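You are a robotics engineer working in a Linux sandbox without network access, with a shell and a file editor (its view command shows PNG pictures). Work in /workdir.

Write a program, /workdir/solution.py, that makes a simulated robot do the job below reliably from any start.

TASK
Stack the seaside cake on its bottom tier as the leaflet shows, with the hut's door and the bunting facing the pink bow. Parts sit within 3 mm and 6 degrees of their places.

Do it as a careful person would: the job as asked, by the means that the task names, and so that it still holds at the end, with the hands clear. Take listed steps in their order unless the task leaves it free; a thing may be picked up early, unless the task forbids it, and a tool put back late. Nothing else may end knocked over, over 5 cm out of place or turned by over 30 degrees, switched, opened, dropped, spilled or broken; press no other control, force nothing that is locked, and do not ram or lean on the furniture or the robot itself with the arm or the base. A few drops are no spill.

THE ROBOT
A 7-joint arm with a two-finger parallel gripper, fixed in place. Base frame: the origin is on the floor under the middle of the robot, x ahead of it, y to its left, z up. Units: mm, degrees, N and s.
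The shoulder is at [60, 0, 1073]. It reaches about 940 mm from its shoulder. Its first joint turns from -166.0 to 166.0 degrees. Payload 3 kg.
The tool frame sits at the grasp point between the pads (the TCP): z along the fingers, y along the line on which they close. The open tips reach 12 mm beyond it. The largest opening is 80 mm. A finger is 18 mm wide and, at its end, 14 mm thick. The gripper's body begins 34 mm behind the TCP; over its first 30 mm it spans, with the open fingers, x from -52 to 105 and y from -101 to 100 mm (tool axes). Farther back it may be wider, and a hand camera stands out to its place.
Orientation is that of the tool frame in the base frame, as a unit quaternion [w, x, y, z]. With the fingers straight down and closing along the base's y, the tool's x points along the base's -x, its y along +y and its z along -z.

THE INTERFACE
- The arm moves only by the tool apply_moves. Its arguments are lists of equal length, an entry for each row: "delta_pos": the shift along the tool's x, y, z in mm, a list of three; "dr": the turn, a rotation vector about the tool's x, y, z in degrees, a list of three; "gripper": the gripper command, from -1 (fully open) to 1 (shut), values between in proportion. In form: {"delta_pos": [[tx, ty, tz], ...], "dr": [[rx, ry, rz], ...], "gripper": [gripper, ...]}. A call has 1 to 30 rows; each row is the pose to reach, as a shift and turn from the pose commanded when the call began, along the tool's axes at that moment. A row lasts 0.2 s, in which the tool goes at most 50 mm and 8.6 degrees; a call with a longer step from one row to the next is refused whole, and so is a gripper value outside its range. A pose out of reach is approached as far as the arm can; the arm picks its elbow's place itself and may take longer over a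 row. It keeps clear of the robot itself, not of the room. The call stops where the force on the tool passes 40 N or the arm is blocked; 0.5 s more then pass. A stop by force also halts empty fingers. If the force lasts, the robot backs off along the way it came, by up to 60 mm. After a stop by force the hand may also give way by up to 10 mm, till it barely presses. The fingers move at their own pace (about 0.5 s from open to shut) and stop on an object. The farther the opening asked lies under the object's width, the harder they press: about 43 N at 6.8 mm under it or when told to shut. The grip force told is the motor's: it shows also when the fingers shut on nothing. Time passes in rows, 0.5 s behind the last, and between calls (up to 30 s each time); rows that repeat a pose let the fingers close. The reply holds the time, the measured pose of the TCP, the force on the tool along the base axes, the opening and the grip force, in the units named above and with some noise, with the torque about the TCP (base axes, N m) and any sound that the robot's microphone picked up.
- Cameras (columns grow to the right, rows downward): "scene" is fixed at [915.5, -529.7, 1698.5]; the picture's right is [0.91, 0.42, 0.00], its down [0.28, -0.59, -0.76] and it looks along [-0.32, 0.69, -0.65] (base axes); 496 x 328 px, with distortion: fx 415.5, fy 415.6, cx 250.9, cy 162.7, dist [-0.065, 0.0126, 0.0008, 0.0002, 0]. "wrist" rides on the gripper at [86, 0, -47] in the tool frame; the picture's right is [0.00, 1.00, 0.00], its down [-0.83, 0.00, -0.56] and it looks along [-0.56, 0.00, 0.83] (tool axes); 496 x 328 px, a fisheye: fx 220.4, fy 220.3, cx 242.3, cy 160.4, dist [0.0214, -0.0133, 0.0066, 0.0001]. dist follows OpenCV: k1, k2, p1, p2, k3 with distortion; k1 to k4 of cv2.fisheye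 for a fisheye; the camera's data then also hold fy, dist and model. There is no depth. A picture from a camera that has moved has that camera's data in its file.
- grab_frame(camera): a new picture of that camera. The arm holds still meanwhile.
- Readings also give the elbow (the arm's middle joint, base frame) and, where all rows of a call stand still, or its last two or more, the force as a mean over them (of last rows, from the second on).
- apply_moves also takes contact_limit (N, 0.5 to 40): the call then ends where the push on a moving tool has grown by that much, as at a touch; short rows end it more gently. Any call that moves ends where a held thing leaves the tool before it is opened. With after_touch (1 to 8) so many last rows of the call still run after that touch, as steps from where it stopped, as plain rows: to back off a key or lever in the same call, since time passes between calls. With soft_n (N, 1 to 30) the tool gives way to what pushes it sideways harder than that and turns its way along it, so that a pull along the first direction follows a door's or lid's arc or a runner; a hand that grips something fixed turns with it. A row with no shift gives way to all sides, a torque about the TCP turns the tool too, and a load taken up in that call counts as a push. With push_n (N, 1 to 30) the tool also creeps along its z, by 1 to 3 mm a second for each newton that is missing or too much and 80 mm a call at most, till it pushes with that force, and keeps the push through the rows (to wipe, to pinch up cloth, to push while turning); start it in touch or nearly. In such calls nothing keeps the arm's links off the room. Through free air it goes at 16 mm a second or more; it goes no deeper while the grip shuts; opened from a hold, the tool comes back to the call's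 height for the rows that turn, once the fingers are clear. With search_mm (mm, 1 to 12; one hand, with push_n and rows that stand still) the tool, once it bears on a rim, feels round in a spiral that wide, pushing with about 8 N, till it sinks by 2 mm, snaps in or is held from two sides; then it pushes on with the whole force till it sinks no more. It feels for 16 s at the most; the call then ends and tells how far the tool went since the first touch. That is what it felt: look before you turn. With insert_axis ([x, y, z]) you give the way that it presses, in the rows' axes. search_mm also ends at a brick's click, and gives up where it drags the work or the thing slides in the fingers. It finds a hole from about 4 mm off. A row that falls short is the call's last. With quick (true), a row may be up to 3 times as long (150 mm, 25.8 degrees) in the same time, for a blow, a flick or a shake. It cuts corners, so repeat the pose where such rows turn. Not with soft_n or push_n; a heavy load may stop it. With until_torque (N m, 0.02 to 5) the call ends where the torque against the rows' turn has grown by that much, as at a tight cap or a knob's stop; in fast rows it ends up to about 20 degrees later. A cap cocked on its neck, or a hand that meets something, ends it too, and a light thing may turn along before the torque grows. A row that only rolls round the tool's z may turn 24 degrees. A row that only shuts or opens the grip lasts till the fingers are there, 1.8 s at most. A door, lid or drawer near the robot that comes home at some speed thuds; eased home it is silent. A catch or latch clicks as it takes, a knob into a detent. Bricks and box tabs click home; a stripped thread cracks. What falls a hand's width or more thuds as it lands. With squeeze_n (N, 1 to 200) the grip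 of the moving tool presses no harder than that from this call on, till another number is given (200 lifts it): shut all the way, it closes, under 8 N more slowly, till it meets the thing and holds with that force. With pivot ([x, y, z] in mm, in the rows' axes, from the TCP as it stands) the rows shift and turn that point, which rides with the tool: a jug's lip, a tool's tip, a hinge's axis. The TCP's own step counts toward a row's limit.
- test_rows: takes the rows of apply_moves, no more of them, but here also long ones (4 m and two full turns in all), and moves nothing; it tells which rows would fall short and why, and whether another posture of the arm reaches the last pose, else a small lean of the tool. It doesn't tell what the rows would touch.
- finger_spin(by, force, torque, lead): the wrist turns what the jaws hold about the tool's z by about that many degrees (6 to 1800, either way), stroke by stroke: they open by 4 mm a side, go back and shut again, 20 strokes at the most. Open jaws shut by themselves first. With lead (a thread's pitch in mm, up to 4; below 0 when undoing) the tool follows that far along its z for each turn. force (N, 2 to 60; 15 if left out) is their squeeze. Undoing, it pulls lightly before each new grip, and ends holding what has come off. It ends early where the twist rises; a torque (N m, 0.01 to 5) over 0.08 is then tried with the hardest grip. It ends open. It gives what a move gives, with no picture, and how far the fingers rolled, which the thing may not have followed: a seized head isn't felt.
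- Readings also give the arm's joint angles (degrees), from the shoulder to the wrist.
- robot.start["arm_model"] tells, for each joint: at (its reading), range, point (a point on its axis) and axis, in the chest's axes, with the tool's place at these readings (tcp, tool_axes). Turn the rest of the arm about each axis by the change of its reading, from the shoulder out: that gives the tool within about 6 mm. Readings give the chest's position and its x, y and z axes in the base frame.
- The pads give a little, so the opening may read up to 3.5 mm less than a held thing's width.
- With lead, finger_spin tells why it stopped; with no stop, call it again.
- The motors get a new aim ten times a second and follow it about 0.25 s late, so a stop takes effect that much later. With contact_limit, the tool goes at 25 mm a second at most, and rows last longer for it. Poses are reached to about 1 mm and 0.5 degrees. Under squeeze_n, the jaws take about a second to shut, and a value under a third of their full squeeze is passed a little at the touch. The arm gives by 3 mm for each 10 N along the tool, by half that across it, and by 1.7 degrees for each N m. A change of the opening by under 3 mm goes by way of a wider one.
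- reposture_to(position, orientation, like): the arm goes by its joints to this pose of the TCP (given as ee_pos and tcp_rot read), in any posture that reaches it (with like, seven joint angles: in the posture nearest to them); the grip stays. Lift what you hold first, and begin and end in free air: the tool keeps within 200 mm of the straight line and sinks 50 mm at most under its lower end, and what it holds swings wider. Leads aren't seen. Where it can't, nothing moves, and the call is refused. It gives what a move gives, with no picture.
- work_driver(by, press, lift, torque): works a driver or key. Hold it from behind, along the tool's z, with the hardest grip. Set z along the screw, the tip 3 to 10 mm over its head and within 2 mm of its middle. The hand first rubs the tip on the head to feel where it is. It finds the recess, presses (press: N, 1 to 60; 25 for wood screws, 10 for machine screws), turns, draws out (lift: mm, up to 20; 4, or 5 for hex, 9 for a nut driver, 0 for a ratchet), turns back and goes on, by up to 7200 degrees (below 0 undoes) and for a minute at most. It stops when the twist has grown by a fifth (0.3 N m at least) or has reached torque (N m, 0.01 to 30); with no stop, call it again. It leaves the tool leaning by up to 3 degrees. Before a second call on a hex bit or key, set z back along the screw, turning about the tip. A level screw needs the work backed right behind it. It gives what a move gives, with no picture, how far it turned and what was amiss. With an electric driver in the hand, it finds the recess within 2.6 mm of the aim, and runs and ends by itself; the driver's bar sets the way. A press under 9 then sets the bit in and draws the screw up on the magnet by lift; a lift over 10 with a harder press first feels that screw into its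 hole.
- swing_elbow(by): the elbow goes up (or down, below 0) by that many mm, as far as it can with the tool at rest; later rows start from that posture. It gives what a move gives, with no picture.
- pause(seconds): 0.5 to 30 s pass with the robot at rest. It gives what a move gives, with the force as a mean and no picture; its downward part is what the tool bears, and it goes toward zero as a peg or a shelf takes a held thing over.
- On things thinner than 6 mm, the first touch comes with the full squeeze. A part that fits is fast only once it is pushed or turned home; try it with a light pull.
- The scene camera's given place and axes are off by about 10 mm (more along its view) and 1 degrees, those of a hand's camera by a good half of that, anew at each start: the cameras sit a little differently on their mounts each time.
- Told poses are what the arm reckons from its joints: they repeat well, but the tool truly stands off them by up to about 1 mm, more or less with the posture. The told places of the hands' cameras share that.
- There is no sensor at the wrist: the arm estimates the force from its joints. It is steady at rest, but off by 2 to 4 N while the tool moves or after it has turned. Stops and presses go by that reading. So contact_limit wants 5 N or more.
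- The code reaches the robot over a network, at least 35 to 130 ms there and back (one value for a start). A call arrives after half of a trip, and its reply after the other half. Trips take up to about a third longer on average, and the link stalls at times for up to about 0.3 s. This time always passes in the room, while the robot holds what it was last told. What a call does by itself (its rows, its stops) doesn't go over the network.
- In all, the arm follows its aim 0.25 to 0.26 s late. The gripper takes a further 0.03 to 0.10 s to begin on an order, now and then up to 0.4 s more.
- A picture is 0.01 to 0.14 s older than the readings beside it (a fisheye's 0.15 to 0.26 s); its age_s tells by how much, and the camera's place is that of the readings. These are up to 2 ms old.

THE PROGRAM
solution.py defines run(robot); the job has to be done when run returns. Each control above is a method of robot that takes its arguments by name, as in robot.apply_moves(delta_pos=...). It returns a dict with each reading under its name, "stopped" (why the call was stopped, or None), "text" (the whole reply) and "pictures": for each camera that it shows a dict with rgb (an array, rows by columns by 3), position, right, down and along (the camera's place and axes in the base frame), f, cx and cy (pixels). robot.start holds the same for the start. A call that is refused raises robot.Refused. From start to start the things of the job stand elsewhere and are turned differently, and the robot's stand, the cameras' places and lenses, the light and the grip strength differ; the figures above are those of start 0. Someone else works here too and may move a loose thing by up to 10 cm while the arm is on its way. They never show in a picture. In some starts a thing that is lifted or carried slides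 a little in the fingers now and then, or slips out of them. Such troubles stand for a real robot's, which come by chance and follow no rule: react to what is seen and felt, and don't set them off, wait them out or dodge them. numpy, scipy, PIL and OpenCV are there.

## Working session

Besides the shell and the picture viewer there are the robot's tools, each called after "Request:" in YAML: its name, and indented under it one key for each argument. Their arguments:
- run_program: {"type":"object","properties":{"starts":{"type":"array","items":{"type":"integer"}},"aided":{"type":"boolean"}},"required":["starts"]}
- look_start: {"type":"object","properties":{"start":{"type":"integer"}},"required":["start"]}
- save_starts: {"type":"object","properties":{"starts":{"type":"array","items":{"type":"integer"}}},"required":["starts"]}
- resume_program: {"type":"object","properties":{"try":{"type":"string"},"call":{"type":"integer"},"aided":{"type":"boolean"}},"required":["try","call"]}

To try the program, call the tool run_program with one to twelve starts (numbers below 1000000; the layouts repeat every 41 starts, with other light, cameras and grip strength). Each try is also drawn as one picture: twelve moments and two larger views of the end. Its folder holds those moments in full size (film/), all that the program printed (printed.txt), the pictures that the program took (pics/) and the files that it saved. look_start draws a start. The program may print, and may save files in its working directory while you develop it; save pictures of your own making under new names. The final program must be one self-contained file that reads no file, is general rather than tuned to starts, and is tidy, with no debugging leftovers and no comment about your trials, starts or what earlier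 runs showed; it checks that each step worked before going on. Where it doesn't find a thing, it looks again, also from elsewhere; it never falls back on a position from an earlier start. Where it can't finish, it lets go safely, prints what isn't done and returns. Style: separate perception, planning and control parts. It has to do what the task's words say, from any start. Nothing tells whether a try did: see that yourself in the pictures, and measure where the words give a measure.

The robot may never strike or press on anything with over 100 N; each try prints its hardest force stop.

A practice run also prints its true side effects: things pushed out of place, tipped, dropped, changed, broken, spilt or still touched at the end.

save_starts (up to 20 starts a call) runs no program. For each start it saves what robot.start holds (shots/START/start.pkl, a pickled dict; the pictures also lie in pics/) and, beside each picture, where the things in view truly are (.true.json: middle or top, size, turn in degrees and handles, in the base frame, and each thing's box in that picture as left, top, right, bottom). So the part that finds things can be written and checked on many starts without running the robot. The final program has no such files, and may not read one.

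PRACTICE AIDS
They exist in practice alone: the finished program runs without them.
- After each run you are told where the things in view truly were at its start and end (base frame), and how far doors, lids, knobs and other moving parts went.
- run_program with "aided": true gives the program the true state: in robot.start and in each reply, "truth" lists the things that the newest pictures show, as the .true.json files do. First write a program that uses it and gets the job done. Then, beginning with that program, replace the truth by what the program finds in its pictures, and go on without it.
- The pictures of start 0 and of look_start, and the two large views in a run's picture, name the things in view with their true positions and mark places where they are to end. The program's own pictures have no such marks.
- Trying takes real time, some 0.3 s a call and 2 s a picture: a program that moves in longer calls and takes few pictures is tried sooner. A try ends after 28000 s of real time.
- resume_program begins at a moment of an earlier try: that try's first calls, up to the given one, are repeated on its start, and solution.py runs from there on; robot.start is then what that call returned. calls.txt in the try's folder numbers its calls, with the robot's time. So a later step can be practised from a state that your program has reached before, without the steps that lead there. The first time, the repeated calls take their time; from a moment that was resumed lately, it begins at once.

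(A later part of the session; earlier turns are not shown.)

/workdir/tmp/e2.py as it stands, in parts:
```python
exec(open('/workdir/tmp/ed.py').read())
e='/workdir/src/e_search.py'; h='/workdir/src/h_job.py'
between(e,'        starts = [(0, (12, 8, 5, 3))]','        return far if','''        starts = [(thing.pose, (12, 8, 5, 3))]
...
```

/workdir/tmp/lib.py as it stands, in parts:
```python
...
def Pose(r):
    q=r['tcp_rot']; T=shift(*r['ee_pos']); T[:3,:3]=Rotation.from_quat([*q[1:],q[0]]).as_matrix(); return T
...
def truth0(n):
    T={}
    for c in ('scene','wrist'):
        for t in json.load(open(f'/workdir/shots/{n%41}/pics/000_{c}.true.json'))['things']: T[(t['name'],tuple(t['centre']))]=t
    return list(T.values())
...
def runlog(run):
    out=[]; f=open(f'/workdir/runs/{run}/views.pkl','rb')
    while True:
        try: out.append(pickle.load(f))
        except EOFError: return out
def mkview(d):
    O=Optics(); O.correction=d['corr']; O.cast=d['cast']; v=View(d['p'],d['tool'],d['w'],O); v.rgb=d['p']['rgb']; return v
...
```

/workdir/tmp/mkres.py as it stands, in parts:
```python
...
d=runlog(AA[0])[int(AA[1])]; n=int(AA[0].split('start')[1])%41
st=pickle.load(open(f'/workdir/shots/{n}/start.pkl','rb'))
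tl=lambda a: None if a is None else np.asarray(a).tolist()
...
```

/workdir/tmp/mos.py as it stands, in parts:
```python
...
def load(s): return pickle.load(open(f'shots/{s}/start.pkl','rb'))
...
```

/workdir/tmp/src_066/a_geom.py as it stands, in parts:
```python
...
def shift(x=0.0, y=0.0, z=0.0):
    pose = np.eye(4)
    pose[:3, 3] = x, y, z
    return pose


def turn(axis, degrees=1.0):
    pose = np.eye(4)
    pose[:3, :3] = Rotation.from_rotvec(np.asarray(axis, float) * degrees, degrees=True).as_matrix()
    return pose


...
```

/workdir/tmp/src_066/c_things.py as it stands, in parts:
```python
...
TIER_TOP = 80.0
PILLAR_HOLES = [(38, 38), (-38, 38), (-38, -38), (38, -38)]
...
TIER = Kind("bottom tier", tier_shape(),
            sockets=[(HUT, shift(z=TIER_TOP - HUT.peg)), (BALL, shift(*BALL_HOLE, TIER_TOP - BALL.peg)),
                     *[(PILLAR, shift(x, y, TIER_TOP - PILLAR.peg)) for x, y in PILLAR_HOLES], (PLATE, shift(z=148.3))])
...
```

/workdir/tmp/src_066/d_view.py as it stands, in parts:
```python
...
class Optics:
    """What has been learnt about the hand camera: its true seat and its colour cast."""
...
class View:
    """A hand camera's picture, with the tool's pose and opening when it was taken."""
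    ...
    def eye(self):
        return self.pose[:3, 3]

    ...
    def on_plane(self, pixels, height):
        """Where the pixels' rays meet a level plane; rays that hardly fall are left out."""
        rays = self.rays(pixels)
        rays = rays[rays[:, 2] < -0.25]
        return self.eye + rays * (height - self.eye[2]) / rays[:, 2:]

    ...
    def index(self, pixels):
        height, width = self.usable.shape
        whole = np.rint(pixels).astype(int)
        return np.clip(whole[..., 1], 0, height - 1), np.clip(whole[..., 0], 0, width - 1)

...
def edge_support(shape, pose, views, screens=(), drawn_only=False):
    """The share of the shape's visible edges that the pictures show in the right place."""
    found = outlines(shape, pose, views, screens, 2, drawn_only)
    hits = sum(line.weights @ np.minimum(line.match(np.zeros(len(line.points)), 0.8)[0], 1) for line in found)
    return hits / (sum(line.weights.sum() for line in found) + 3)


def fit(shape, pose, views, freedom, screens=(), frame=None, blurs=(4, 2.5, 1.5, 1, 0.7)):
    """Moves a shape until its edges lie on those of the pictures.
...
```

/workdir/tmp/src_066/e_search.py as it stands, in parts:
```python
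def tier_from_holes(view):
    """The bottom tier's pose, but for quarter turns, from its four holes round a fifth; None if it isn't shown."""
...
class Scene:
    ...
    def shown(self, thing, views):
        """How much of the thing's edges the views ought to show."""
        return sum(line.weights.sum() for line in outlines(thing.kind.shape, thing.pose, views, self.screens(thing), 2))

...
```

View /workdir/tmp/s.png

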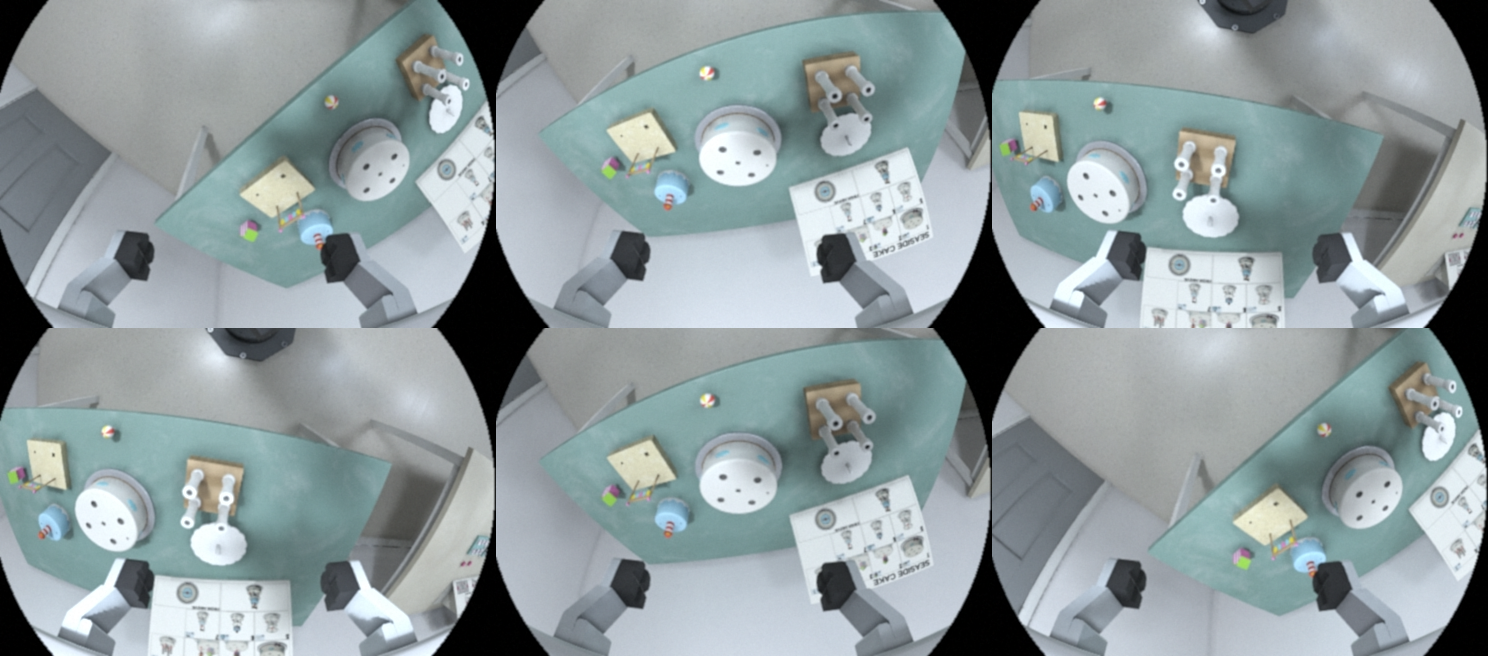

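```bash
cd /workdir; cat mk.sh; wc -l src/*.py; grep -n "def tier_from_holes" -A60 src/e_search.py; cat tmp/q22.py
```

```text
#!/bin/bash
cd /workdir; if [ "$1" = final ]; then cat src/[a-z]_*.py > solution.py; else cat src/[a-z]_*.py tmp/dbg.py $@ > solution.py; fi
cd /tmp && python3 -c "exec(open('/workdir/solution.py').read())" && wc -l /workdir/solution.py
    91 src/a_geom.py
   142 src/b_shapes.py
   195 src/c_things.py
   192 src/d_view.py
   375 src/e_search.py
   550 src/f_plan.py
   109 src/g_arm.py
   454 src/h_job.py
  2108 total
3:def tier_from_holes(view):
4-    """The bottom tier's pose, but for quarter turns, from its four holes round a fifth; None if it isn't shown."""
5-    grey = view.tones[..., 0]
6-    dark = (grey < 0.68 * cv2.morphologyEx(grey, cv2.MORPH_CLOSE, np.ones((35, 35)))) & (view.usable > 0)
7-    _, _, stats, middles = cv2.connectedComponentsWithStats(dark.astype(np.uint8))
8-    width, height, area = stats[:, 2:].T
9-    spots = view.on_plane(middles[(area >= 4) & (area < 900) & (area > 0.45 * width * height)], view.eye[2] - 1)
10-    spots = (spots - view.eye) @ (1, 1j, 0)
11-    spread, found = np.hypot(*PILLAR_HOLES[0]), []
12-    for centre, corner in itertools.permutations(spots, 2):
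13-        arm = corner - centre
14-        if 100 < spread / abs(arm) < 650 and 0 <= np.angle(arm) < 1.7:
15-            gaps = np.abs(centre + arm * 1j ** np.arange(4)[:, None] - spots)
16-            if gaps.min(1).max() < 0.15 * abs(arm):
17-                corners = spots[gaps.argmin(1)]
18-                centre, arm = corners.mean(), np.mean(corners / 1j ** np.arange(4))
19-                top = view.eye + np.array([centre.real, centre.imag, -1]) * spread / abs(arm)
20-                pose = shift(*top - TIER_TOP * Z) @ turn(Z, np.angle(arm, deg=True) - 45)
21-                pose = fit(TIER.shape, pose, [view], (5, 5, 10, 2, 2, 3), blurs=(2.5, 1.5, 1, 0.7))
22-                found.append((edge_support(TIER.shape, pose, [view]), pose))
23-    support, pose = max(found, key=lambda pair: pair[0], default=(0, None))
24-    return pose if support > 0.45 else None
25-
26-
27-def tier_front(views, pose):
28-    """The tier's pose turned by quarters so that the ball's hole and the pink bow are where they belong."""
29-    def signs(turned):
30-        hole = carry(turned, np.vstack([[*BALL_HOLE, TIER_TOP], circle(7, (*BALL_HOLE, TIER_TOP), 8)]))
31-        bow, total = carry(turned, box(range(-20, 21, 4), (-93,), range(10, 31, 4))), 0
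32-        for view in views:
33-            if view.sees(hole, []).all():
34-                grey = view.tones[view.index(view.project(hole))][:, 0]
35-                total += 1 - grey[0] / np.median(grey[1:])
36-            seen = bow[view.sees(bow, [(TIER.shape, turned)])]
37-            total += np.sum(view.colours()[view.index(view.project(seen))][:, COLOUR_INDEX["pink"]] > -1) / len(bow)
38-        return total
39-
40-    return max((pose @ turn(Z, angle) for angle in (0, 90, 180, 270)), key=signs)
41-
42-
43-def calibrate(views, sightings):
44-    """Finds the camera's true seat from sightings of the tier; returns the tier's pose and the scatter in pixels."""
45-    holes = np.array([(x, y, TIER_TOP) for x, y in [(0, 0), *PILLAR_HOLES]])
46-    first = shift(*sightings[0][:3, 3]) @ turn(Z, heading(sightings[0][:3, 0]))
47-    pixels = [view.project(carry(nearest_turn(pose, first, 90), holes)) for view, pose in zip(views, sightings)]
48-
49-    def tier_at(state):
50-        return first @ shift(*state[6:9]) @ turn(Z, state[9])
51-
52-    def misses(state):
53-        points = carry(tier_at(state), holes)
54-        rows = [view.project(points, view.told @ nudge(state[:6])) - seen for view, seen in zip(views, pixels)]
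55-        return np.r_[np.ravel(rows), 0.3 * state[:6] / (6, 6, 10, 0.6, 0.6, 0.6)]
56-
57-    result = least_squares(misses, np.zeros(10), loss="soft_l1", f_scale=0.5)
58-    views[0].optics.correction = nudge(result.x[:6])
59-    return tier_at(result.x), result.fun[:-6].std()
60-
61-
62-def colour_cast(views, sightings):
63-    """The hue that the pictures add to the icing and to the table round it, best taken where they aren't burnt out."""
exec(open('/workdir/tmp/lib.py').read())
L=runlog('069_start441')[:8]; ims=[]
for n,d in enumerate(L):
    v=mkview(d); p=tier_from_holes(v); print(n,round(d['t']),p is not None and show(p),p is not None and round(edge_support(TIER.shape,p,[v]),2)); ims.append(v.rgb[:,:,::-1])
sheet(ims[:6],3)
```

```bash
cd /workdir; cat src/h_job.py
```

```text
# ----------------------------------------------------------------------------
# Control: travelling and looking
# ----------------------------------------------------------------------------

class Pilot:
    """Takes the hand, and what it holds, from place to place, and keeps the scene up to date."""
    STOCK = [TOP_TIER, FOAM, RACK, PILLAR, PILLAR, PILLAR, PILLAR, PLATE, LEAFLET, ARCH, HUT, BALL]
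    # Overviews: azimuth from the tier's, distance and height from the shoulder, and lean.
    SWEEPS = [[(-28, 420, 60, 0), (0, 420, 70, 12), (28, 420, 60, -8)],
              [(42, 600, 10, -6), (14, 640, 20, -6), (-14, 640, 20, -6), (-42, 600, 10, -6)],
              [(-45, 480, -90, 0), (-22, 480, -90, 0), (0, 400, -60, -10), (22, 480, -90, 0), (45, 480, -90, 0)]]
    # Looks at the tier that tell how the camera sits: azimuth from the tier's, lean, distance.
    GAUGING = [(95, 0, 200), (45, -24, 230), (0, 18, 220), (-45, -24, 280), (-95, 0, 200)]

    def __init__(self, robot):
        self.arm, self.planner, self.optics = Arm(robot), Planner(robot.start), Optics()
        self.shoulder = self.planner.kinematics.shoulder
        self.first_view = View(robot.start["pictures"]["wrist"], self.arm.pose, self.arm.opening, self.optics)
        self.fixed_camera = robot.start["pictures"]["scene"]
        self.scene, self.held, self.in_hand = None, None, None
        self.alarms = Counter()

    def azimuth(self, point):
        return heading(point - self.shoulder)

    def relief(self):
        """What the hand must stay above; until the table has been seen, that is all below the shoulder."""
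        if self.scene is None or any(thing.pose is None for thing in self.scene.all(LEAFLET)):
            return Relief(self.shoulder[2] - 60, [])
        return self.scene.relief(self.held)

    def check_hold(self):
        """Keeps a held part's pose up to date, and notices when it has left the fingers."""
        if self.held:
            self.held.pose = self.arm.pose @ self.in_hand
            if self.arm.empty:
                lost, self.held = self.held, None
                lost.pose = None
                raise Setback(f"the {lost.kind.name} slipped out of the fingers")

    def slide(self, target, step, settle=0, **options):
        arrived = self.arm.slide(target, step, settle, **options)
        self.check_hold()
        if not arrived:
            raise Setback(f"the arm was stopped: {self.arm.stopped}")

    def travel(self, target):
        arm, kinematics = self.arm, self.planner.kinematics
        (start,), _ = kinematics.solve(arm.aim[None], arm.joints[None])
        (goal,), _ = kinematics.solve(target[None])
        load = carry(self.in_hand, self.held.kind.shape.skin) if self.held else None
        way = self.planner.route(start, goal, self.relief(), arm.opening, load)
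        if way is None:
            raise Setback("there is no clear way for the arm")
        arm.follow([*kinematics.forward(way)[0][2:-1:2], target])
        self.check_hold()
        stages = self.planner.elbow_stages(arm.joints, goal)
        arrived = not arm.stopped and all(arm.take_posture(target, posture) for posture in stages)
        self.check_hold()
        if not arrived:
            raise Setback(f"the arm didn't arrive: {arm.stopped}")

    def unhook(self):
        for postures in self.planner.way_round_mast(self.arm.joints):
            poses = self.planner.kinematics.forward(postures)[0]
            if not (self.arm.follow(poses[1:]) and self.arm.take_posture(poses[-1], postures[-1])):
                raise Setback("the arm didn't get round the mast")

    def snap(self):
        self.slide(self.arm.aim, 1)
        return View(self.arm.picture(), self.arm.pose, self.arm.opening, self.optics)

    def visit(self, poses):
        """A view from each of the poses that there is, beginning at the nearer end."""
        poses, views = [pose for pose in poses if pose is not None], []
        ways = [np.linalg.norm(difference(self.arm.aim, pose) * (1, 1, 1, 5, 5, 5)) for pose in poses]
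        for pose in poses if ways[:1] <= ways[-1:] else poses[::-1]:
            self.travel(pose)
            views.append(self.snap())
        return views

    def overviews(self, azimuth, stations):
        relief = self.relief()
        return self.visit([self.planner.overview(azimuth + aside, *rest, relief) for aside, *rest in stations])

    def close_views(self, target, wishes, ignoring=None):
        mount, relief = inverse(self.first_view.tool) @ self.first_view.pose, self.relief()
        sight = relief if ignoring is None else self.scene.relief(ignoring)
        azimuth = self.azimuth(target)
        return self.visit([self.planner.close_view(mount, target, (azimuth + aside, *rest), relief, sight)
                           for aside, *rest in wishes])

    def first_sight_of_tier(self):
        """The tier's rough pose; the search for it begins where the fixed camera is aimed."""
        eye, along = np.array(self.fixed_camera["position"]), np.array(self.fixed_camera["along"])
        start = self.azimuth(eye + along * (self.shoulder[2] - 300 - eye[2]) / along[2])
        pose = tier_from_holes(self.first_view)
        for aside, reach in itertools.product((0, -30, 30, -70, 70), (420, 560)):
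            if pose is None:
                pose = next(map(tier_from_holes, self.overviews(start + aside, [(0, reach, 60, 0)])), None)
        if pose is None:
            raise Setback("the bottom tier is nowhere to be seen")
        return pose

    def gauge(self, views):
        """Learns the camera's seat and colour cast from views of the bare tier; returns the tier's pose."""
        pairs = [(view, pose) for view in views if (pose := tier_from_holes(view)) is not None]
        if len(pairs) < 3:
            raise Setback("the bottom tier wasn't seen well enough")
        views, sightings = zip(*pairs)
        self.optics.cast = colour_cast(views, sightings)
        pose, scatter = calibrate(views, sightings)
        if scatter > 1:
            raise Setback("the views of the bottom tier disagree")
        return tier_front(views, pose)

    def survey(self):
        """Finds the tier, the table and everything on it, and gauges the camera."""
        self.scene = None
        self.unhook()
        views = self.overviews(self.azimuth(self.first_sight_of_tier()[:3, 3]), self.SWEEPS[0])
        tier = self.gauge(views)
        outline = table_outline(views, tier)
        if outline is None:
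            raise Setback("the table wasn't seen well enough")
        scene = self.scene = Scene(tier, outline)
        scene.things += [Thing(kind) for kind in self.STOCK]
        self.find_missing(views, needed=[LEAFLET])
        close = self.close_views(tier[:3, 3] + TIER_TOP * Z, self.GAUGING)
        better = self.gauge(close + views)
        scene.table = better[2, 3]
        for thing in scene.present():
            thing.pose = shift(*(better - tier)[:3, 3]) @ thing.pose
        scene.tier.pose = better
        for thing in scene.present(scene.tier):
            thing.pose = scene.refined(thing, views + close, thing.pose)
            if scene.support(thing, views + close) < 0.65:
                scene.locate(thing, views + close)
        self.find_missing(views + close)

    def find_missing(self, views=(), needed=PARTS):
        """Looks in the views for things whose place isn't known, and from elsewhere for those of the needed kinds."""
        scene, sweeps = self.scene, iter(self.SWEEPS)
        while True:
            for thing in scene.things:
                if thing.pose is None and views:
                    scene.locate(thing, views)
            missing = [thing.kind.name for thing in scene.things if thing.pose is None and thing.kind in needed]
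            if not missing:
                return
            stations = next(sweeps, None)
            if stations is None:
                raise Setback(f"the {missing[0]} is nowhere to be seen")
            views = self.overviews(self.azimuth(scene.tier.middle), stations)

    def watch(self, things, views):
        """Looks anew for those of the things that the views show to have been moved, three times each at most."""
        moved = [thing for thing in things
                 if thing.pose is not None and self.alarms[thing] < 3 and self.scene.gone_from(thing, views)]
        self.alarms.update(moved)
        for thing in moved:
            thing.pose = None
        if moved:
            self.find_missing(views)
            raise Setback(f"the {moved[0].kind.name} isn't where it was")

    def inspect(self, thing, loose):
        """Measures a thing's pose from two sides, with an eye on the other loose things."""
        distance = 150 + thing.kind.shape.radius
        views = self.close_views(thing.middle, [(aside, 0, distance) for aside in (45, -45)], thing)
        self.watch(loose, views)
        if not views or not self.scene.locate(thing, views):
            thing.pose = None
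            raise Setback(f"the {thing.kind.name} isn't where it was")


# ----------------------------------------------------------------------------
# Control: the job
# ----------------------------------------------------------------------------

class Builder:
    ROUNDS, PATIENCE = 40, 5
    # Sideways offsets in the tool's axes for one try after another at a close fit.
    PECKS = [(0, 0), (0, 0), (0.8, 0), (-0.8, 0), (0, 0.7), (0, -0.7), (1.6, 0), (-1.6, 0),
             (0.9, 0.9), (-0.9, -0.9), (0.9, -0.9), (-0.9, 0.9), (2.4, 0), (-2.4, 0)]

    def __init__(self, robot):
        self.pilot = Pilot(robot)
        self.arm, self.planner = self.pilot.arm, self.pilot.planner
        self.seats, self.places, self.grip = [], [], None
        self.turns, self.pressed_home, self.doubted = Counter(), set(), set()

    @property
    def scene(self):
        return self.pilot.scene

    def loose(self):
        placed = [seat.filled for seat in self.seats]
        return [thing for thing in self.scene.things if thing.kind not in (TIER, LEAFLET) and thing not in placed]

    def riders(self, base):
        return [seat.filled for seat in self.seats if seat.filled and seat.pose[2, 3] > base.pose[2, 3] + 5]

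    def build(self):
        """Works through the leaflet; returns the names of the parts that aren't in their places."""
        setbacks, unsure = Counter(), False
        for _ in range(self.ROUNDS):
            try:
                if not self.seats:
                    self.pilot.survey()
                    self.seats = recipe(self.scene)
                elif unsure or not self.open_seats():
                    self.review()
                    if not self.open_seats():
                        break
                else:
                    self.fill(self.open_seats())
                unsure = False
            except (Setback, ValueError) as setback:  # the latter where views leave nothing to reckon with
                print(f"Setback: {setback}.")
                setbacks[str(setback)] += 1
                unsure = not unsure
                if setbacks[str(setback)] == self.PATIENCE:
                    break
        self.stand_down()
        return [seat.kind.name for seat in self.seats if not seat.filled] if self.seats else ["whole cake"]

    def open_seats(self):
        """The seats of the leaflet's first step that isn't done."""
        seats = [seat for seat in self.seats if not seat.filled]
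        return [seat for seat in seats if seat.kind is seats[0].kind]

    def review(self):
        """Looks the cake over from two sides; what no longer seems to sit in its place counts as loose again."""
        pilot, scene = self.pilot, self.scene
        filled = [seat for seat in self.seats if seat.filled]
        if not pilot.held:
            self.arm.set_jaws(self.arm.WIDEST)
        height = max([TIER_TOP] + [seat.pose[2, 3] - scene.table for seat in filled])
        views = pilot.close_views(scene.tier.pose[:3, 3] + height * Z, [(aside, 6, 300) for aside in (40, -40)])
        scene.remeasure(scene.tier, self.riders(scene.tier), views)
        if scene.in_doubt(scene.tier, views) and not scene.follow_tier(self.riders(scene.tier), views):
            raise Setback("the bottom tier isn't where it was")
        for seat in filled:
            if not pilot.held and scene.in_doubt(seat.filled, views):
                print(f"The {seat.kind.name} seems to have left its place.")
                seat.filled = None
        pilot.find_missing(views, needed=())

    def stand_down(self):
        """Puts down what is still held and takes the hand well clear."""
        pilot, arm = self.pilot, self.arm
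        with suppress(Setback, ValueError):
            if pilot.held:
                any(map(self.place, self.places[1:]))
        with suppress(Setback, ValueError):
            if pilot.held:
                arm.press(arm.aim[2, 3] - self.scene.table, 8)
                self.let_go()
            if self.scene:
                pilot.overviews(pilot.azimuth(self.scene.tier.middle), [(-30, 380, 110, 0)])

    def next_part(self, kind):
        """The loose part to take next: one that has strayed, else the nearest; one that gives trouble has to wait."""
        def order(thing):
            tidy = thing.tilt < 10 and thing.pose[2, 3] < self.scene.table + 10
            return self.turns[thing] // 3, tidy, np.linalg.norm(thing.middle - self.pilot.shoulder)

        thing = min((thing for thing in self.loose() if thing.kind is kind), key=order)
        self.turns[thing] += 1
        return thing

    def fill(self, seats):
        """Brings a part to one of these seats, or first to a rest to be gripped anew, or first makes way to it."""
        pilot, scene, kind = self.pilot, self.scene, seats[0].kind
        if not pilot.held:
            self.arm.set_jaws(self.arm.WIDEST)
            pilot.find_missing()
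            thing = self.next_part(kind)
            pilot.inspect(thing, self.loose())
            for seat in seats:  # whether the plate's hidden pegs are in can't be seen, only felt
                if seat.holds(thing) and (kind is not PLATE or thing in self.pressed_home):
                    seat.filled = thing
                    return
            grip, self.places = self.planner.transfer(scene, thing, seats)
            if grip:
                self.pick(thing, grip)
            elif not self.pick_blocker(thing):
                return self.rake(thing)
        name = pilot.held.kind.name
        if not self.place(self.places[0]):
            put_down = any(map(self.place, self.places[1:]))
            raise Setback(f"the {name} {'had to be put back' if put_down else 'cannot be put down as it is held'}")

    def pick_blocker(self, thing):
        """Takes up a part that keeps the hand from the thing, to set it aside; tells whether there was one to take."""
        blocker = self.planner.blocker(self.scene, thing, self.loose())
        if blocker is None:
            return False
        self.pilot.inspect(blocker, self.loose())
        grip, self.places = self.planner.clearing(self.scene, blocker, thing)
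        if grip:
            self.pick(blocker, grip)
        return bool(grip)

    def rake(self, thing):
        """Shoves or drags a part that can't be gripped where it is to a better place."""
        pilot, arm = self.pilot, self.arm
        plan = self.planner.rake(self.scene, thing)
        if plan is None:
            raise Setback(f"there is no way to take hold of the {thing.kind.name}")
        start, stroke, on_top = plan
        arm.set_jaws(0)
        pilot.travel(shift(z=45) @ start)
        pilot.slide(start, 5, contact_limit=8)
        if (on_top or thing.flat) and arm.press(12 if on_top else 8, 9):
            pilot.slide(shift(z=-1.5 if on_top else 1.5) @ arm.aim, 1)
        arm.slide(shift(*stroke) @ arm.aim, 2 if on_top else 4, contact_limit=18 if on_top else 9)
        if not on_top:
            arm.slide(shift(*-6 * unit(stroke)) @ arm.aim, 4)
        thing.pose = shift(*(arm.aim - start)[:2, 3]) @ thing.pose
        pilot.slide(shift(z=45) @ arm.aim, 8)

    def pick(self, thing, grip):
        pilot, arm, scene = self.pilot, self.arm, self.scene
        pilot.travel(thing.pose @ grip.pose @ shift(z=-Planner.APPROACH))
        arm.set_jaws(jaw_room(grip.width))
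        views = [pilot.snap()]
        pilot.watch(self.loose(), views)
        pose = scene.fitted(thing, views, (1, 1, 0.3, 0.3, 0.3, 0.5))
        if scene.support(thing, views, pose) < 0.45 or np.linalg.norm((pose - thing.pose)[:3, 3]) > 3:
            raise Setback(f"the {thing.kind.name} isn't where it was")
        thing.pose, above = pose, arm.aim
        planned = pose @ grip.pose
        try:
            pilot.slide(planned, 5, 1, contact_limit=8)
            if thing.flat:
                propped = scene.relief(thing).gaps(carry(planned, finger_points(grip.width + 4))).min() > 7
                arm.press(3 if propped else 9, 9)
            arm.set_jaws(0, thing.kind.squeeze)
            if arm.empty or abs(arm.opening - grip.width) > 5:
                raise Setback(f"the fingers didn't close on the {thing.kind.name}")
        except Setback:
            arm.set_jaws(jaw_room(grip.width))
            arm.slide(above, 12)
            raise
        pilot.held, self.grip = thing, grip
        self.pressed_home.discard(thing)
        pilot.in_hand = nudge(difference(arm.pose, planned) * (1, 0, 1, 0, 1, 0)) @ inverse(grip.pose)
        pilot.slide(shift(z=40) @ arm.aim, 8)

    def sight(self, seat):
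        """Measures the held part and its base in one picture."""
        pilot, scene, thing = self.pilot, self.scene, self.pilot.held
        view = pilot.snap()
        thing.pose = scene.in_fingers(thing, view)
        pilot.in_hand = inverse(view.tool) @ thing.pose
        if seat.base and thing.kind is not PLATE:
            scene.remeasure(seat.base, self.riders(seat.base), [view])
            support = max(scene.support(base, [view]) for base in (seat.base, scene.tier))
            if support < 0.35 and scene.shown(scene.tier, [view]) > 40 and seat not in self.doubted:
                self.doubted.add(seat)  # after the review that follows, touch decides
                raise Setback(f"the {seat.base.kind.name} doesn't seem to be where it was")

    def feel_for_pegs(self, goal):
        """Turns the plate's goal so that its hidden pegs meet the pillars.

        Half a scallop from the right turn the pegs land on the pillars' rims; farther off they pass them by.
        """
        def lands(angle):
            tool = goal @ turn(Z, angle * PLATE.period) @ inverse(self.pilot.in_hand)
            self.pilot.slide(shift(z=PLATE.peg + 6) @ tool, 6)
            landed = self.arm.press(PLATE.peg + 3, 6)
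            self.pilot.slide(shift(z=PLATE.peg + 6) @ tool, 6)
            return landed

        scallops = {(True, True): 0, (True, False): -1, (False, True): 1, (False, False): 2}[lands(-0.5), lands(0.5)]
        if scallops and not lands(1.5 * np.sign(scallops)):
            raise Setback("the plate's pegs weren't felt on the pillars")
        return goal @ turn(Z, scallops * PLATE.period)

    def place(self, seats):
        """Lowers the held part into one of the seats and lets go; tells whether that could be done."""
        pilot, arm, thing = self.pilot, self.arm, self.pilot.held
        kind, hold, width = thing.kind, inverse(pilot.in_hand), arm.opening
        if np.abs(difference(hold, self.grip.pose)).max() < 2:  # a tight plan isn't given up for a trifle
            hold, width = self.grip.pose, self.grip.width
        (cost, seat, goal), = self.planner.placings(hold[None], seats, pilot.relief(), width)
        if not np.isfinite(cost):
            return False
        spin, depth = inverse(seat.pose) @ goal, seat.depth

        def tool_for(height, aside=(0, 0)):
            tool = shift(z=depth + height) @ seat.pose @ spin @ inverse(pilot.in_hand)
            return shift(*(aside[0] * np.cross(tool[:3, 1], -Z) + aside[1] * tool[:3, 1])) @ tool

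        def look_from(height, aside=(0, 0)):
            pilot.slide(tool_for(height, aside), 6)
            self.sight(seat)
            if not room_to_let_go(tool_for(leeway(seat) - depth), pilot.relief(), arm.opening):
                pilot.slide(shift(z=20) @ arm.aim, 6)
                raise Setback(f"the {kind.name} has shifted in the fingers")

        pilot.travel(tool_for(28))
        look_from(28)
        for attempt, peck in enumerate(self.PECKS):
            look_from(10, (0, 8 * (kind is ARCH)))
            if kind is PLATE and seat.base and attempt == 0:
                spin = inverse(seat.pose) @ self.feel_for_pegs(seat.pose @ spin)
            pilot.slide(tool_for(7, peck), 5)
            arm.line_up(tool_for(3, peck), pilot.in_hand[:3, 3], 0.3 if depth else 2)
            pilot.check_hold()
            arm.press(depth + 8, 12 if depth and kind is not ARCH else 8)
            pilot.check_hold()
            if thing.pose[2, 3] - seat.pose[2, 3] < (2.5 if depth else 5):
                if kind is ARCH and seat.base:
                    self.lean_inwards(seat)
                self.let_go()
                if seat.base:
                    self.pressed_home.add(thing)
                    self.confirm(thing, seat, seat.pose @ spin)
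                return True
            pilot.slide(shift(z=seat.pose[2, 3] + depth + 8 - thing.pose[2, 3]) @ arm.aim, 5)
        return False

    def lean_inwards(self, seat):
        """The arch tips to one side in its holes; this picks the side that is towards the cake's middle."""
        aside = (inverse(seat.pose) @ seat.tier.pose)[1, 3]
        lean = turn(X, np.clip(-2 * aside, -ARCH_PLAY / 2, ARCH_PLAY / 2))
        self.pilot.slide(seat.pose @ lean @ inverse(seat.pose) @ self.arm.aim, 2)

    def let_go(self):
        self.arm.set_jaws(self.arm.opening + 12)
        self.pilot.held = None
        self.pilot.slide(shift(z=3) @ self.arm.aim, 3)
        self.pilot.slide(self.arm.aim @ shift(z=-47), 8)

    def confirm(self, thing, seat, expected):
        """Looks whether the part that was let go sits in its seat."""
        views = [self.pilot.snap()]
        if thing.kind is ARCH:
            expected = self.scene.leant(thing, views, expected)
        tilt = 1 if thing.kind is ARCH else 0.05
        thing.pose = self.scene.fitted(thing, views, (1, 1, 0.05, tilt, 0.05, 2), expected, frame=seat.pose)
        if self.scene.support(thing, views) < 0.45 or not seat.holds(thing):
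            raise Setback(f"the {thing.kind.name} doesn't sit in its place")
        seat.filled = thing


def run(robot):
    undone = Builder(robot).build()
    print(f"Not done: {', '.join(undone)}." if undone else "The cake is stacked.")
```

```bash
cd /workdir; cp -r src tmp/src_069; cat tmp/lib.py | head -60; cat > tmp/q23.py <<'E'
exec(open('/workdir/tmp/lib.py').read())
import inspect
src=open('/workdir/src/e_search.py').read()
a=src.index('def tier_from_holes'); b=src.index('def tier_front')
code=src[a:b].replace('def tier_from_holes(view)','def tfh(view,th)').replace('0.68','th')
exec(code)
import sys,glob,os
for run in sys.argv[1:]:
    L=runlog(run)[:4]
    for n,d in enumerate(L):
        v=mkview(d)
        out=[]
        for th in (0.6,0.68,0.74,0.8):
            p=tfh(v,th); out.append('-' if p is None else f"{p[0,3]:.0f},{p[1,3]:.0f},{p[2,3]:.0f}({edge_support(TIER.shape,p,[v]):.2f})")
        print(run,n,out)
E
OMP_NUM_THREADS=1 python3 tmp/q23.py 069_start441 035_start318
```

```text
import pickle,sys,time,glob,json
for f in sorted(glob.glob('/workdir/src/[a-z]_*.py')): exec(compile(open(f).read(),f,'exec'))
def Pose(r):
    q=r['tcp_rot']; T=shift(*r['ee_pos']); T[:3,:3]=Rotation.from_quat([*q[1:],q[0]]).as_matrix(); return T
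def at(x,y,z,yaw): return shift(x,y,z)@turn(Z,yaw)
def show(T): return 'p %s yaw %.2f tilt %.2f'%(T[:3,3].round(2),heading(T[:3,0]),angle_between(T[:3,2],Z))
np.set_printoptions(suppress=True,linewidth=200)
def logviews(run,O,f='log.pkl'):
    out=[]
    for tag,p,T,w in pickle.load(open(f'/workdir/runs/{run}/{f}','rb')):
        v=View(p,T,w,O); v.rgb=p['rgb']; v.tag=tag; out.append(v)
    return out
def overlay(v,items,size=400,pad=12,screens=(),box_=None,draw=True):
    ls=[Outline(s,p,v,screens,2) for s,p in items]; px=np.vstack([l.pixels for l in ls if len(l.points)] or [np.array([[0,0],[496,328.]])])
    lo,hi=px.min(0)-pad,px.max(0)+pad
    if box_ is not None: lo,hi=np.array(box_[:2]),np.array(box_[2:])
    c=(lo+hi)/2; k=size/(hi-lo).max()
    M=np.array([[-k,0,size/2+k*c[0]],[0,-k,size/2+k*c[1]]])
    im=cv2.warpAffine(v.rgb[:,:,::-1],M,(size,size),flags=cv2.INTER_CUBIC)
    for l in ls:
        if not len(l.points) or not draw: continue
        t=l.match(np.zeros(len(l.points)),0.8)[0]
        for q,g in zip(l.pixels@M[:,:2].T+M[:,2],t): cv2.circle(im,(int(q[0]*16),int(q[1]*16)),14,(255,0,0) if g>0.4 else (0,0,255),-1,cv2.LINE_AA,4)
    return im
def sheet(ims,cols,f='/workdir/tmp/s.png'):
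    ims=list(ims)
    while len(ims)%cols: ims.append(ims[0]*0)
    cv2.imwrite(f,np.vstack([np.hstack(ims[i:i+cols]) for i in range(0,len(ims),cols)]))
_d=open('/workdir/tmp/dev.py').read(); exec(_d[_d.index('import inspect'):]); exec(open('/workdir/tmp/models.py').read())
def O24():
    O=Optics(); O.correction=nudge([6.77,2.42,12.6,.17,.35,-.42]); return O
def picviews(run,O,names=None):
    out=[]; st=pickle.load(open('/workdir/shots/%d/start.pkl'%(int(run.split('start')[1])%41),'rb')); v=View(st['pictures']['wrist'],Pose(st),80,O); M=inverse(v.tool)@v.told
    for f in sorted(glob.glob(f'/workdir/runs/{run}/pics/*wrist.json')):
        p=json.load(open(f)); p['rgb']=cv2.imread(f[:-4]+'png')[:,:,::-1].copy(); v=View(p,np.eye(4),80,O); v.tool=v.told@inverse(M); v.rgb=p['rgb']; out.append(v)
    return out
def truth0(n):
    T={}
    for c in ('scene','wrist'):
        for t in json.load(open(f'/workdir/shots/{n%41}/pics/000_{c}.true.json'))['things']: T[(t['name'],tuple(t['centre']))]=t
    return list(T.values())
KINDS={k.name:k for k in (TIER,HUT,BALL,PILLAR,PLATE,TOP_TIER,ARCH)}
def truethings(tr,dz=0):
    out=[]
    for t in tr:
        if t['name'] in KINDS and t['tilt']<5:
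            out.append(Thing(KINDS[t['name']],at(*t['centre'][:2],t['foot_top_z'][0]+dz,t['yaw'])))
    P=[t.pose for t in out if t.kind is PILLAR]; A=[t.pose for t in out if t.kind is ARCH][0]
    out.append(Thing(RACK,at(*np.mean([p[:2,3] for p in P],0),740+dz,heading(P[0][:3,0])))); out.append(Thing(FOAM,A@shift(y=-38.3,z=-4)))
    return out
KINDS.update({k.name:k for k in (FOAM,RACK,LEAFLET)})
def runlog(run):
    out=[]; f=open(f'/workdir/runs/{run}/views.pkl','rb')
    while True:
        try: out.append(pickle.load(f))
        except EOFError: return out
def mkview(d):
    O=Optics(); O.correction=d['corr']; O.cast=d['cast']; v=View(d['p'],d['tool'],d['w'],O); v.rgb=d['p']['rgb']; return v
def mkscene(d):
    s=d['scene']; sc=Scene(s['things'][0][1],ConvexHull(s['outline'])); sc.table=s['table']; sc.things+=[Thing(KINDS[n],p) for n,p in s['things'][1:]]; return sc
069_start441 0 ['-', '-', '678,317,746(0.75)', '678,317,746(0.75)']
069_start441 1 ['680,318,743(0.79)', '680,318,744(0.79)', '679,318,744(0.79)', '680,318,743(0.79)']
069_start441 2 ['-', '681,318,745(0.76)', '681,318,745(0.76)', '682,318,744(0.76)']
069_start441 3 ['-', '682,318,745(0.79)', '681,318,745(0.79)', '682,318,744(0.79)']
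035_start318 0 ['-', '677,318,730(0.73)', '678,319,729(0.73)', '678,319,729(0.73)']
035_start318 1 ['-', '-', '678,319,730(0.74)', '678,319,730(0.74)']
035_start318 2 ['-', '679,318,731(0.75)', '679,318,731(0.75)', '679,317,731(0.75)']
035_start318 3 ['-', '680,313,736(0.74)', '680,313,735(0.74)', '681,313,735(0.74)']
```

```bash
cd /workdir; python3 - <<'E'
p='src/e_search.py'; s=open(p).read()
a=s.index('def tier_from_holes'); b=s.index('def tier_front')
new='''def hole_patterns(view, darkness):
    """Rough poses of the bottom tier, one for each four dark spots that lie round a fifth as its holes do."""
    grey = view.tones[..., 0]
    dark = (grey < darkness * cv2.morphologyEx(grey, cv2.MORPH_CLOSE, np.ones((35, 35)))) & (view.usable > 0)
    _, _, stats, middles = cv2.connectedComponentsWithStats(dark.astype(np.uint8))
    width, height, area = stats[:, 2:].T
    spots = view.on_plane(middles[(area >= 4) & (area < 900) & (area > 0.45 * width * height)], view.eye[2] - 1)
    spots = (spots - view.eye) @ (1, 1j, 0)
    spread = np.hypot(*PILLAR_HOLES[0])
    for centre, corner in itertools.permutations(spots, 2):
        arm = corner - centre
        if 100 < spread / abs(arm) < 650 and 0 <= np.angle(arm) < 1.7:
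            gaps = np.abs(centre + arm * 1j ** np.arange(4)[:, None] - spots)
            if gaps.min(1).max() < 0.15 * abs(arm):
                corners = spots[gaps.argmin(1)]
                centre, arm = corners.mean(), np.mean(corners / 1j ** np.arange(4))
                top = view.eye + np.array([centre.real, centre.imag, -1]) * spread / abs(arm)
                yield shift(*top - TIER_TOP * Z) @ turn(Z, np.angle(arm, deg=True) - 45)


def tier_from_holes(view):
    """The bottom tier's pose, but for quarter turns; None if it isn't shown."""
    for darkness in (0.68, 0.78):
        poses = [fit(TIER.shape, pose, [view], (5, 5, 10, 2, 2, 3), blurs=(2.5, 1.5, 1, 0.7))
                 for pose in hole_patterns(view, darkness)]
        supports = [edge_support(TIER.shape, pose, [view]) for pose in poses]
        if max(supports, default=0) > 0.45:
            return poses[np.argmax(supports)]
    return None


'''
open(p,'w').write(s[:a]+new+s[b:])
E
cat > tmp/q24.py <<'E'
exec(open('/workdir/tmp/lib.py').read())
old=open('/workdir/tmp/src_069/e_search.py').read()
exec(old[old.index('def tier_from_holes'):old.index('def tier_front')].replace('def tier_from_holes','def old_tfh'))
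import os
part=int(sys.argv[1])
for n in range(41)[part::4]:
    f=f'/workdir/shots/{n}/start.pkl'
    if not os.path.exists(f): continue
    st=pickle.load(open(f,'rb')); v=View(st['pictures']['wrist'],Pose(st),80,Optics())
    t=time.time(); a=old_tfh(v); t1=time.time(); b=tier_from_holes(v); t2=time.time()
    tr=[x for x in truth0(n) if x['name']==TIER.name][0]['centre']
    if (a is None)!=(b is None) or t2-t1>2: print('first',n,a is not None,None if b is None else b[:3,3].round(),tr,round(t1-t,1),round(t2-t1,1))
for run in sorted(glob.glob('/workdir/runs/06[479]_*'))[part::4]:
    run=os.path.basename(run)
    try: L=runlog(run)[:8]
    except Exception as e: continue
    o=[]
    for d in L:
        v=mkview(d); a=old_tfh(v); t1=time.time(); b=tier_from_holes(v); t2=time.time()
        o.append('same' if a is not None and np.allclose(a,b) else 'none' if b is None else 'NEW %s %.1fs'%(b[:3,3].round(),t2-t1))
    if set(o)!={'same'}: print(run,o)
E
for i in 0 1 2 3; do OMP_NUM_THREADS=1 python3 tmp/q24.py $i & done; wait
```

```text
first 13 False [275. 622. 734.] [271.0, 627.0, 780.0] 0.0 0.1
069_start441 ['NEW [678. 318. 746.] 0.0s', 'same', 'same', 'same', 'same', 'same', 'same', 'same']
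first 35 False [315. 556. 724.] [311.0, 553.0, 780.0] 0.0 0.2
```

```bash
cd /workdir; ./mk.sh final; cp solution.py tmp/final_070.py; awk 'length>120' solution.py; grep -n -i -E "pickle|open\(|truth|debug|dbg|import " solution.py
```

```text
2115 /workdir/solution.py
6:import itertools
7:from collections import Counter
8:from contextlib import suppress
9:from dataclasses import dataclass, field
11:import cv2
12:import numpy as np
13:from scipy.optimize import least_squares
14:from scipy.spatial import ConvexHull
15:from scipy.spatial.transform import Rotation
```

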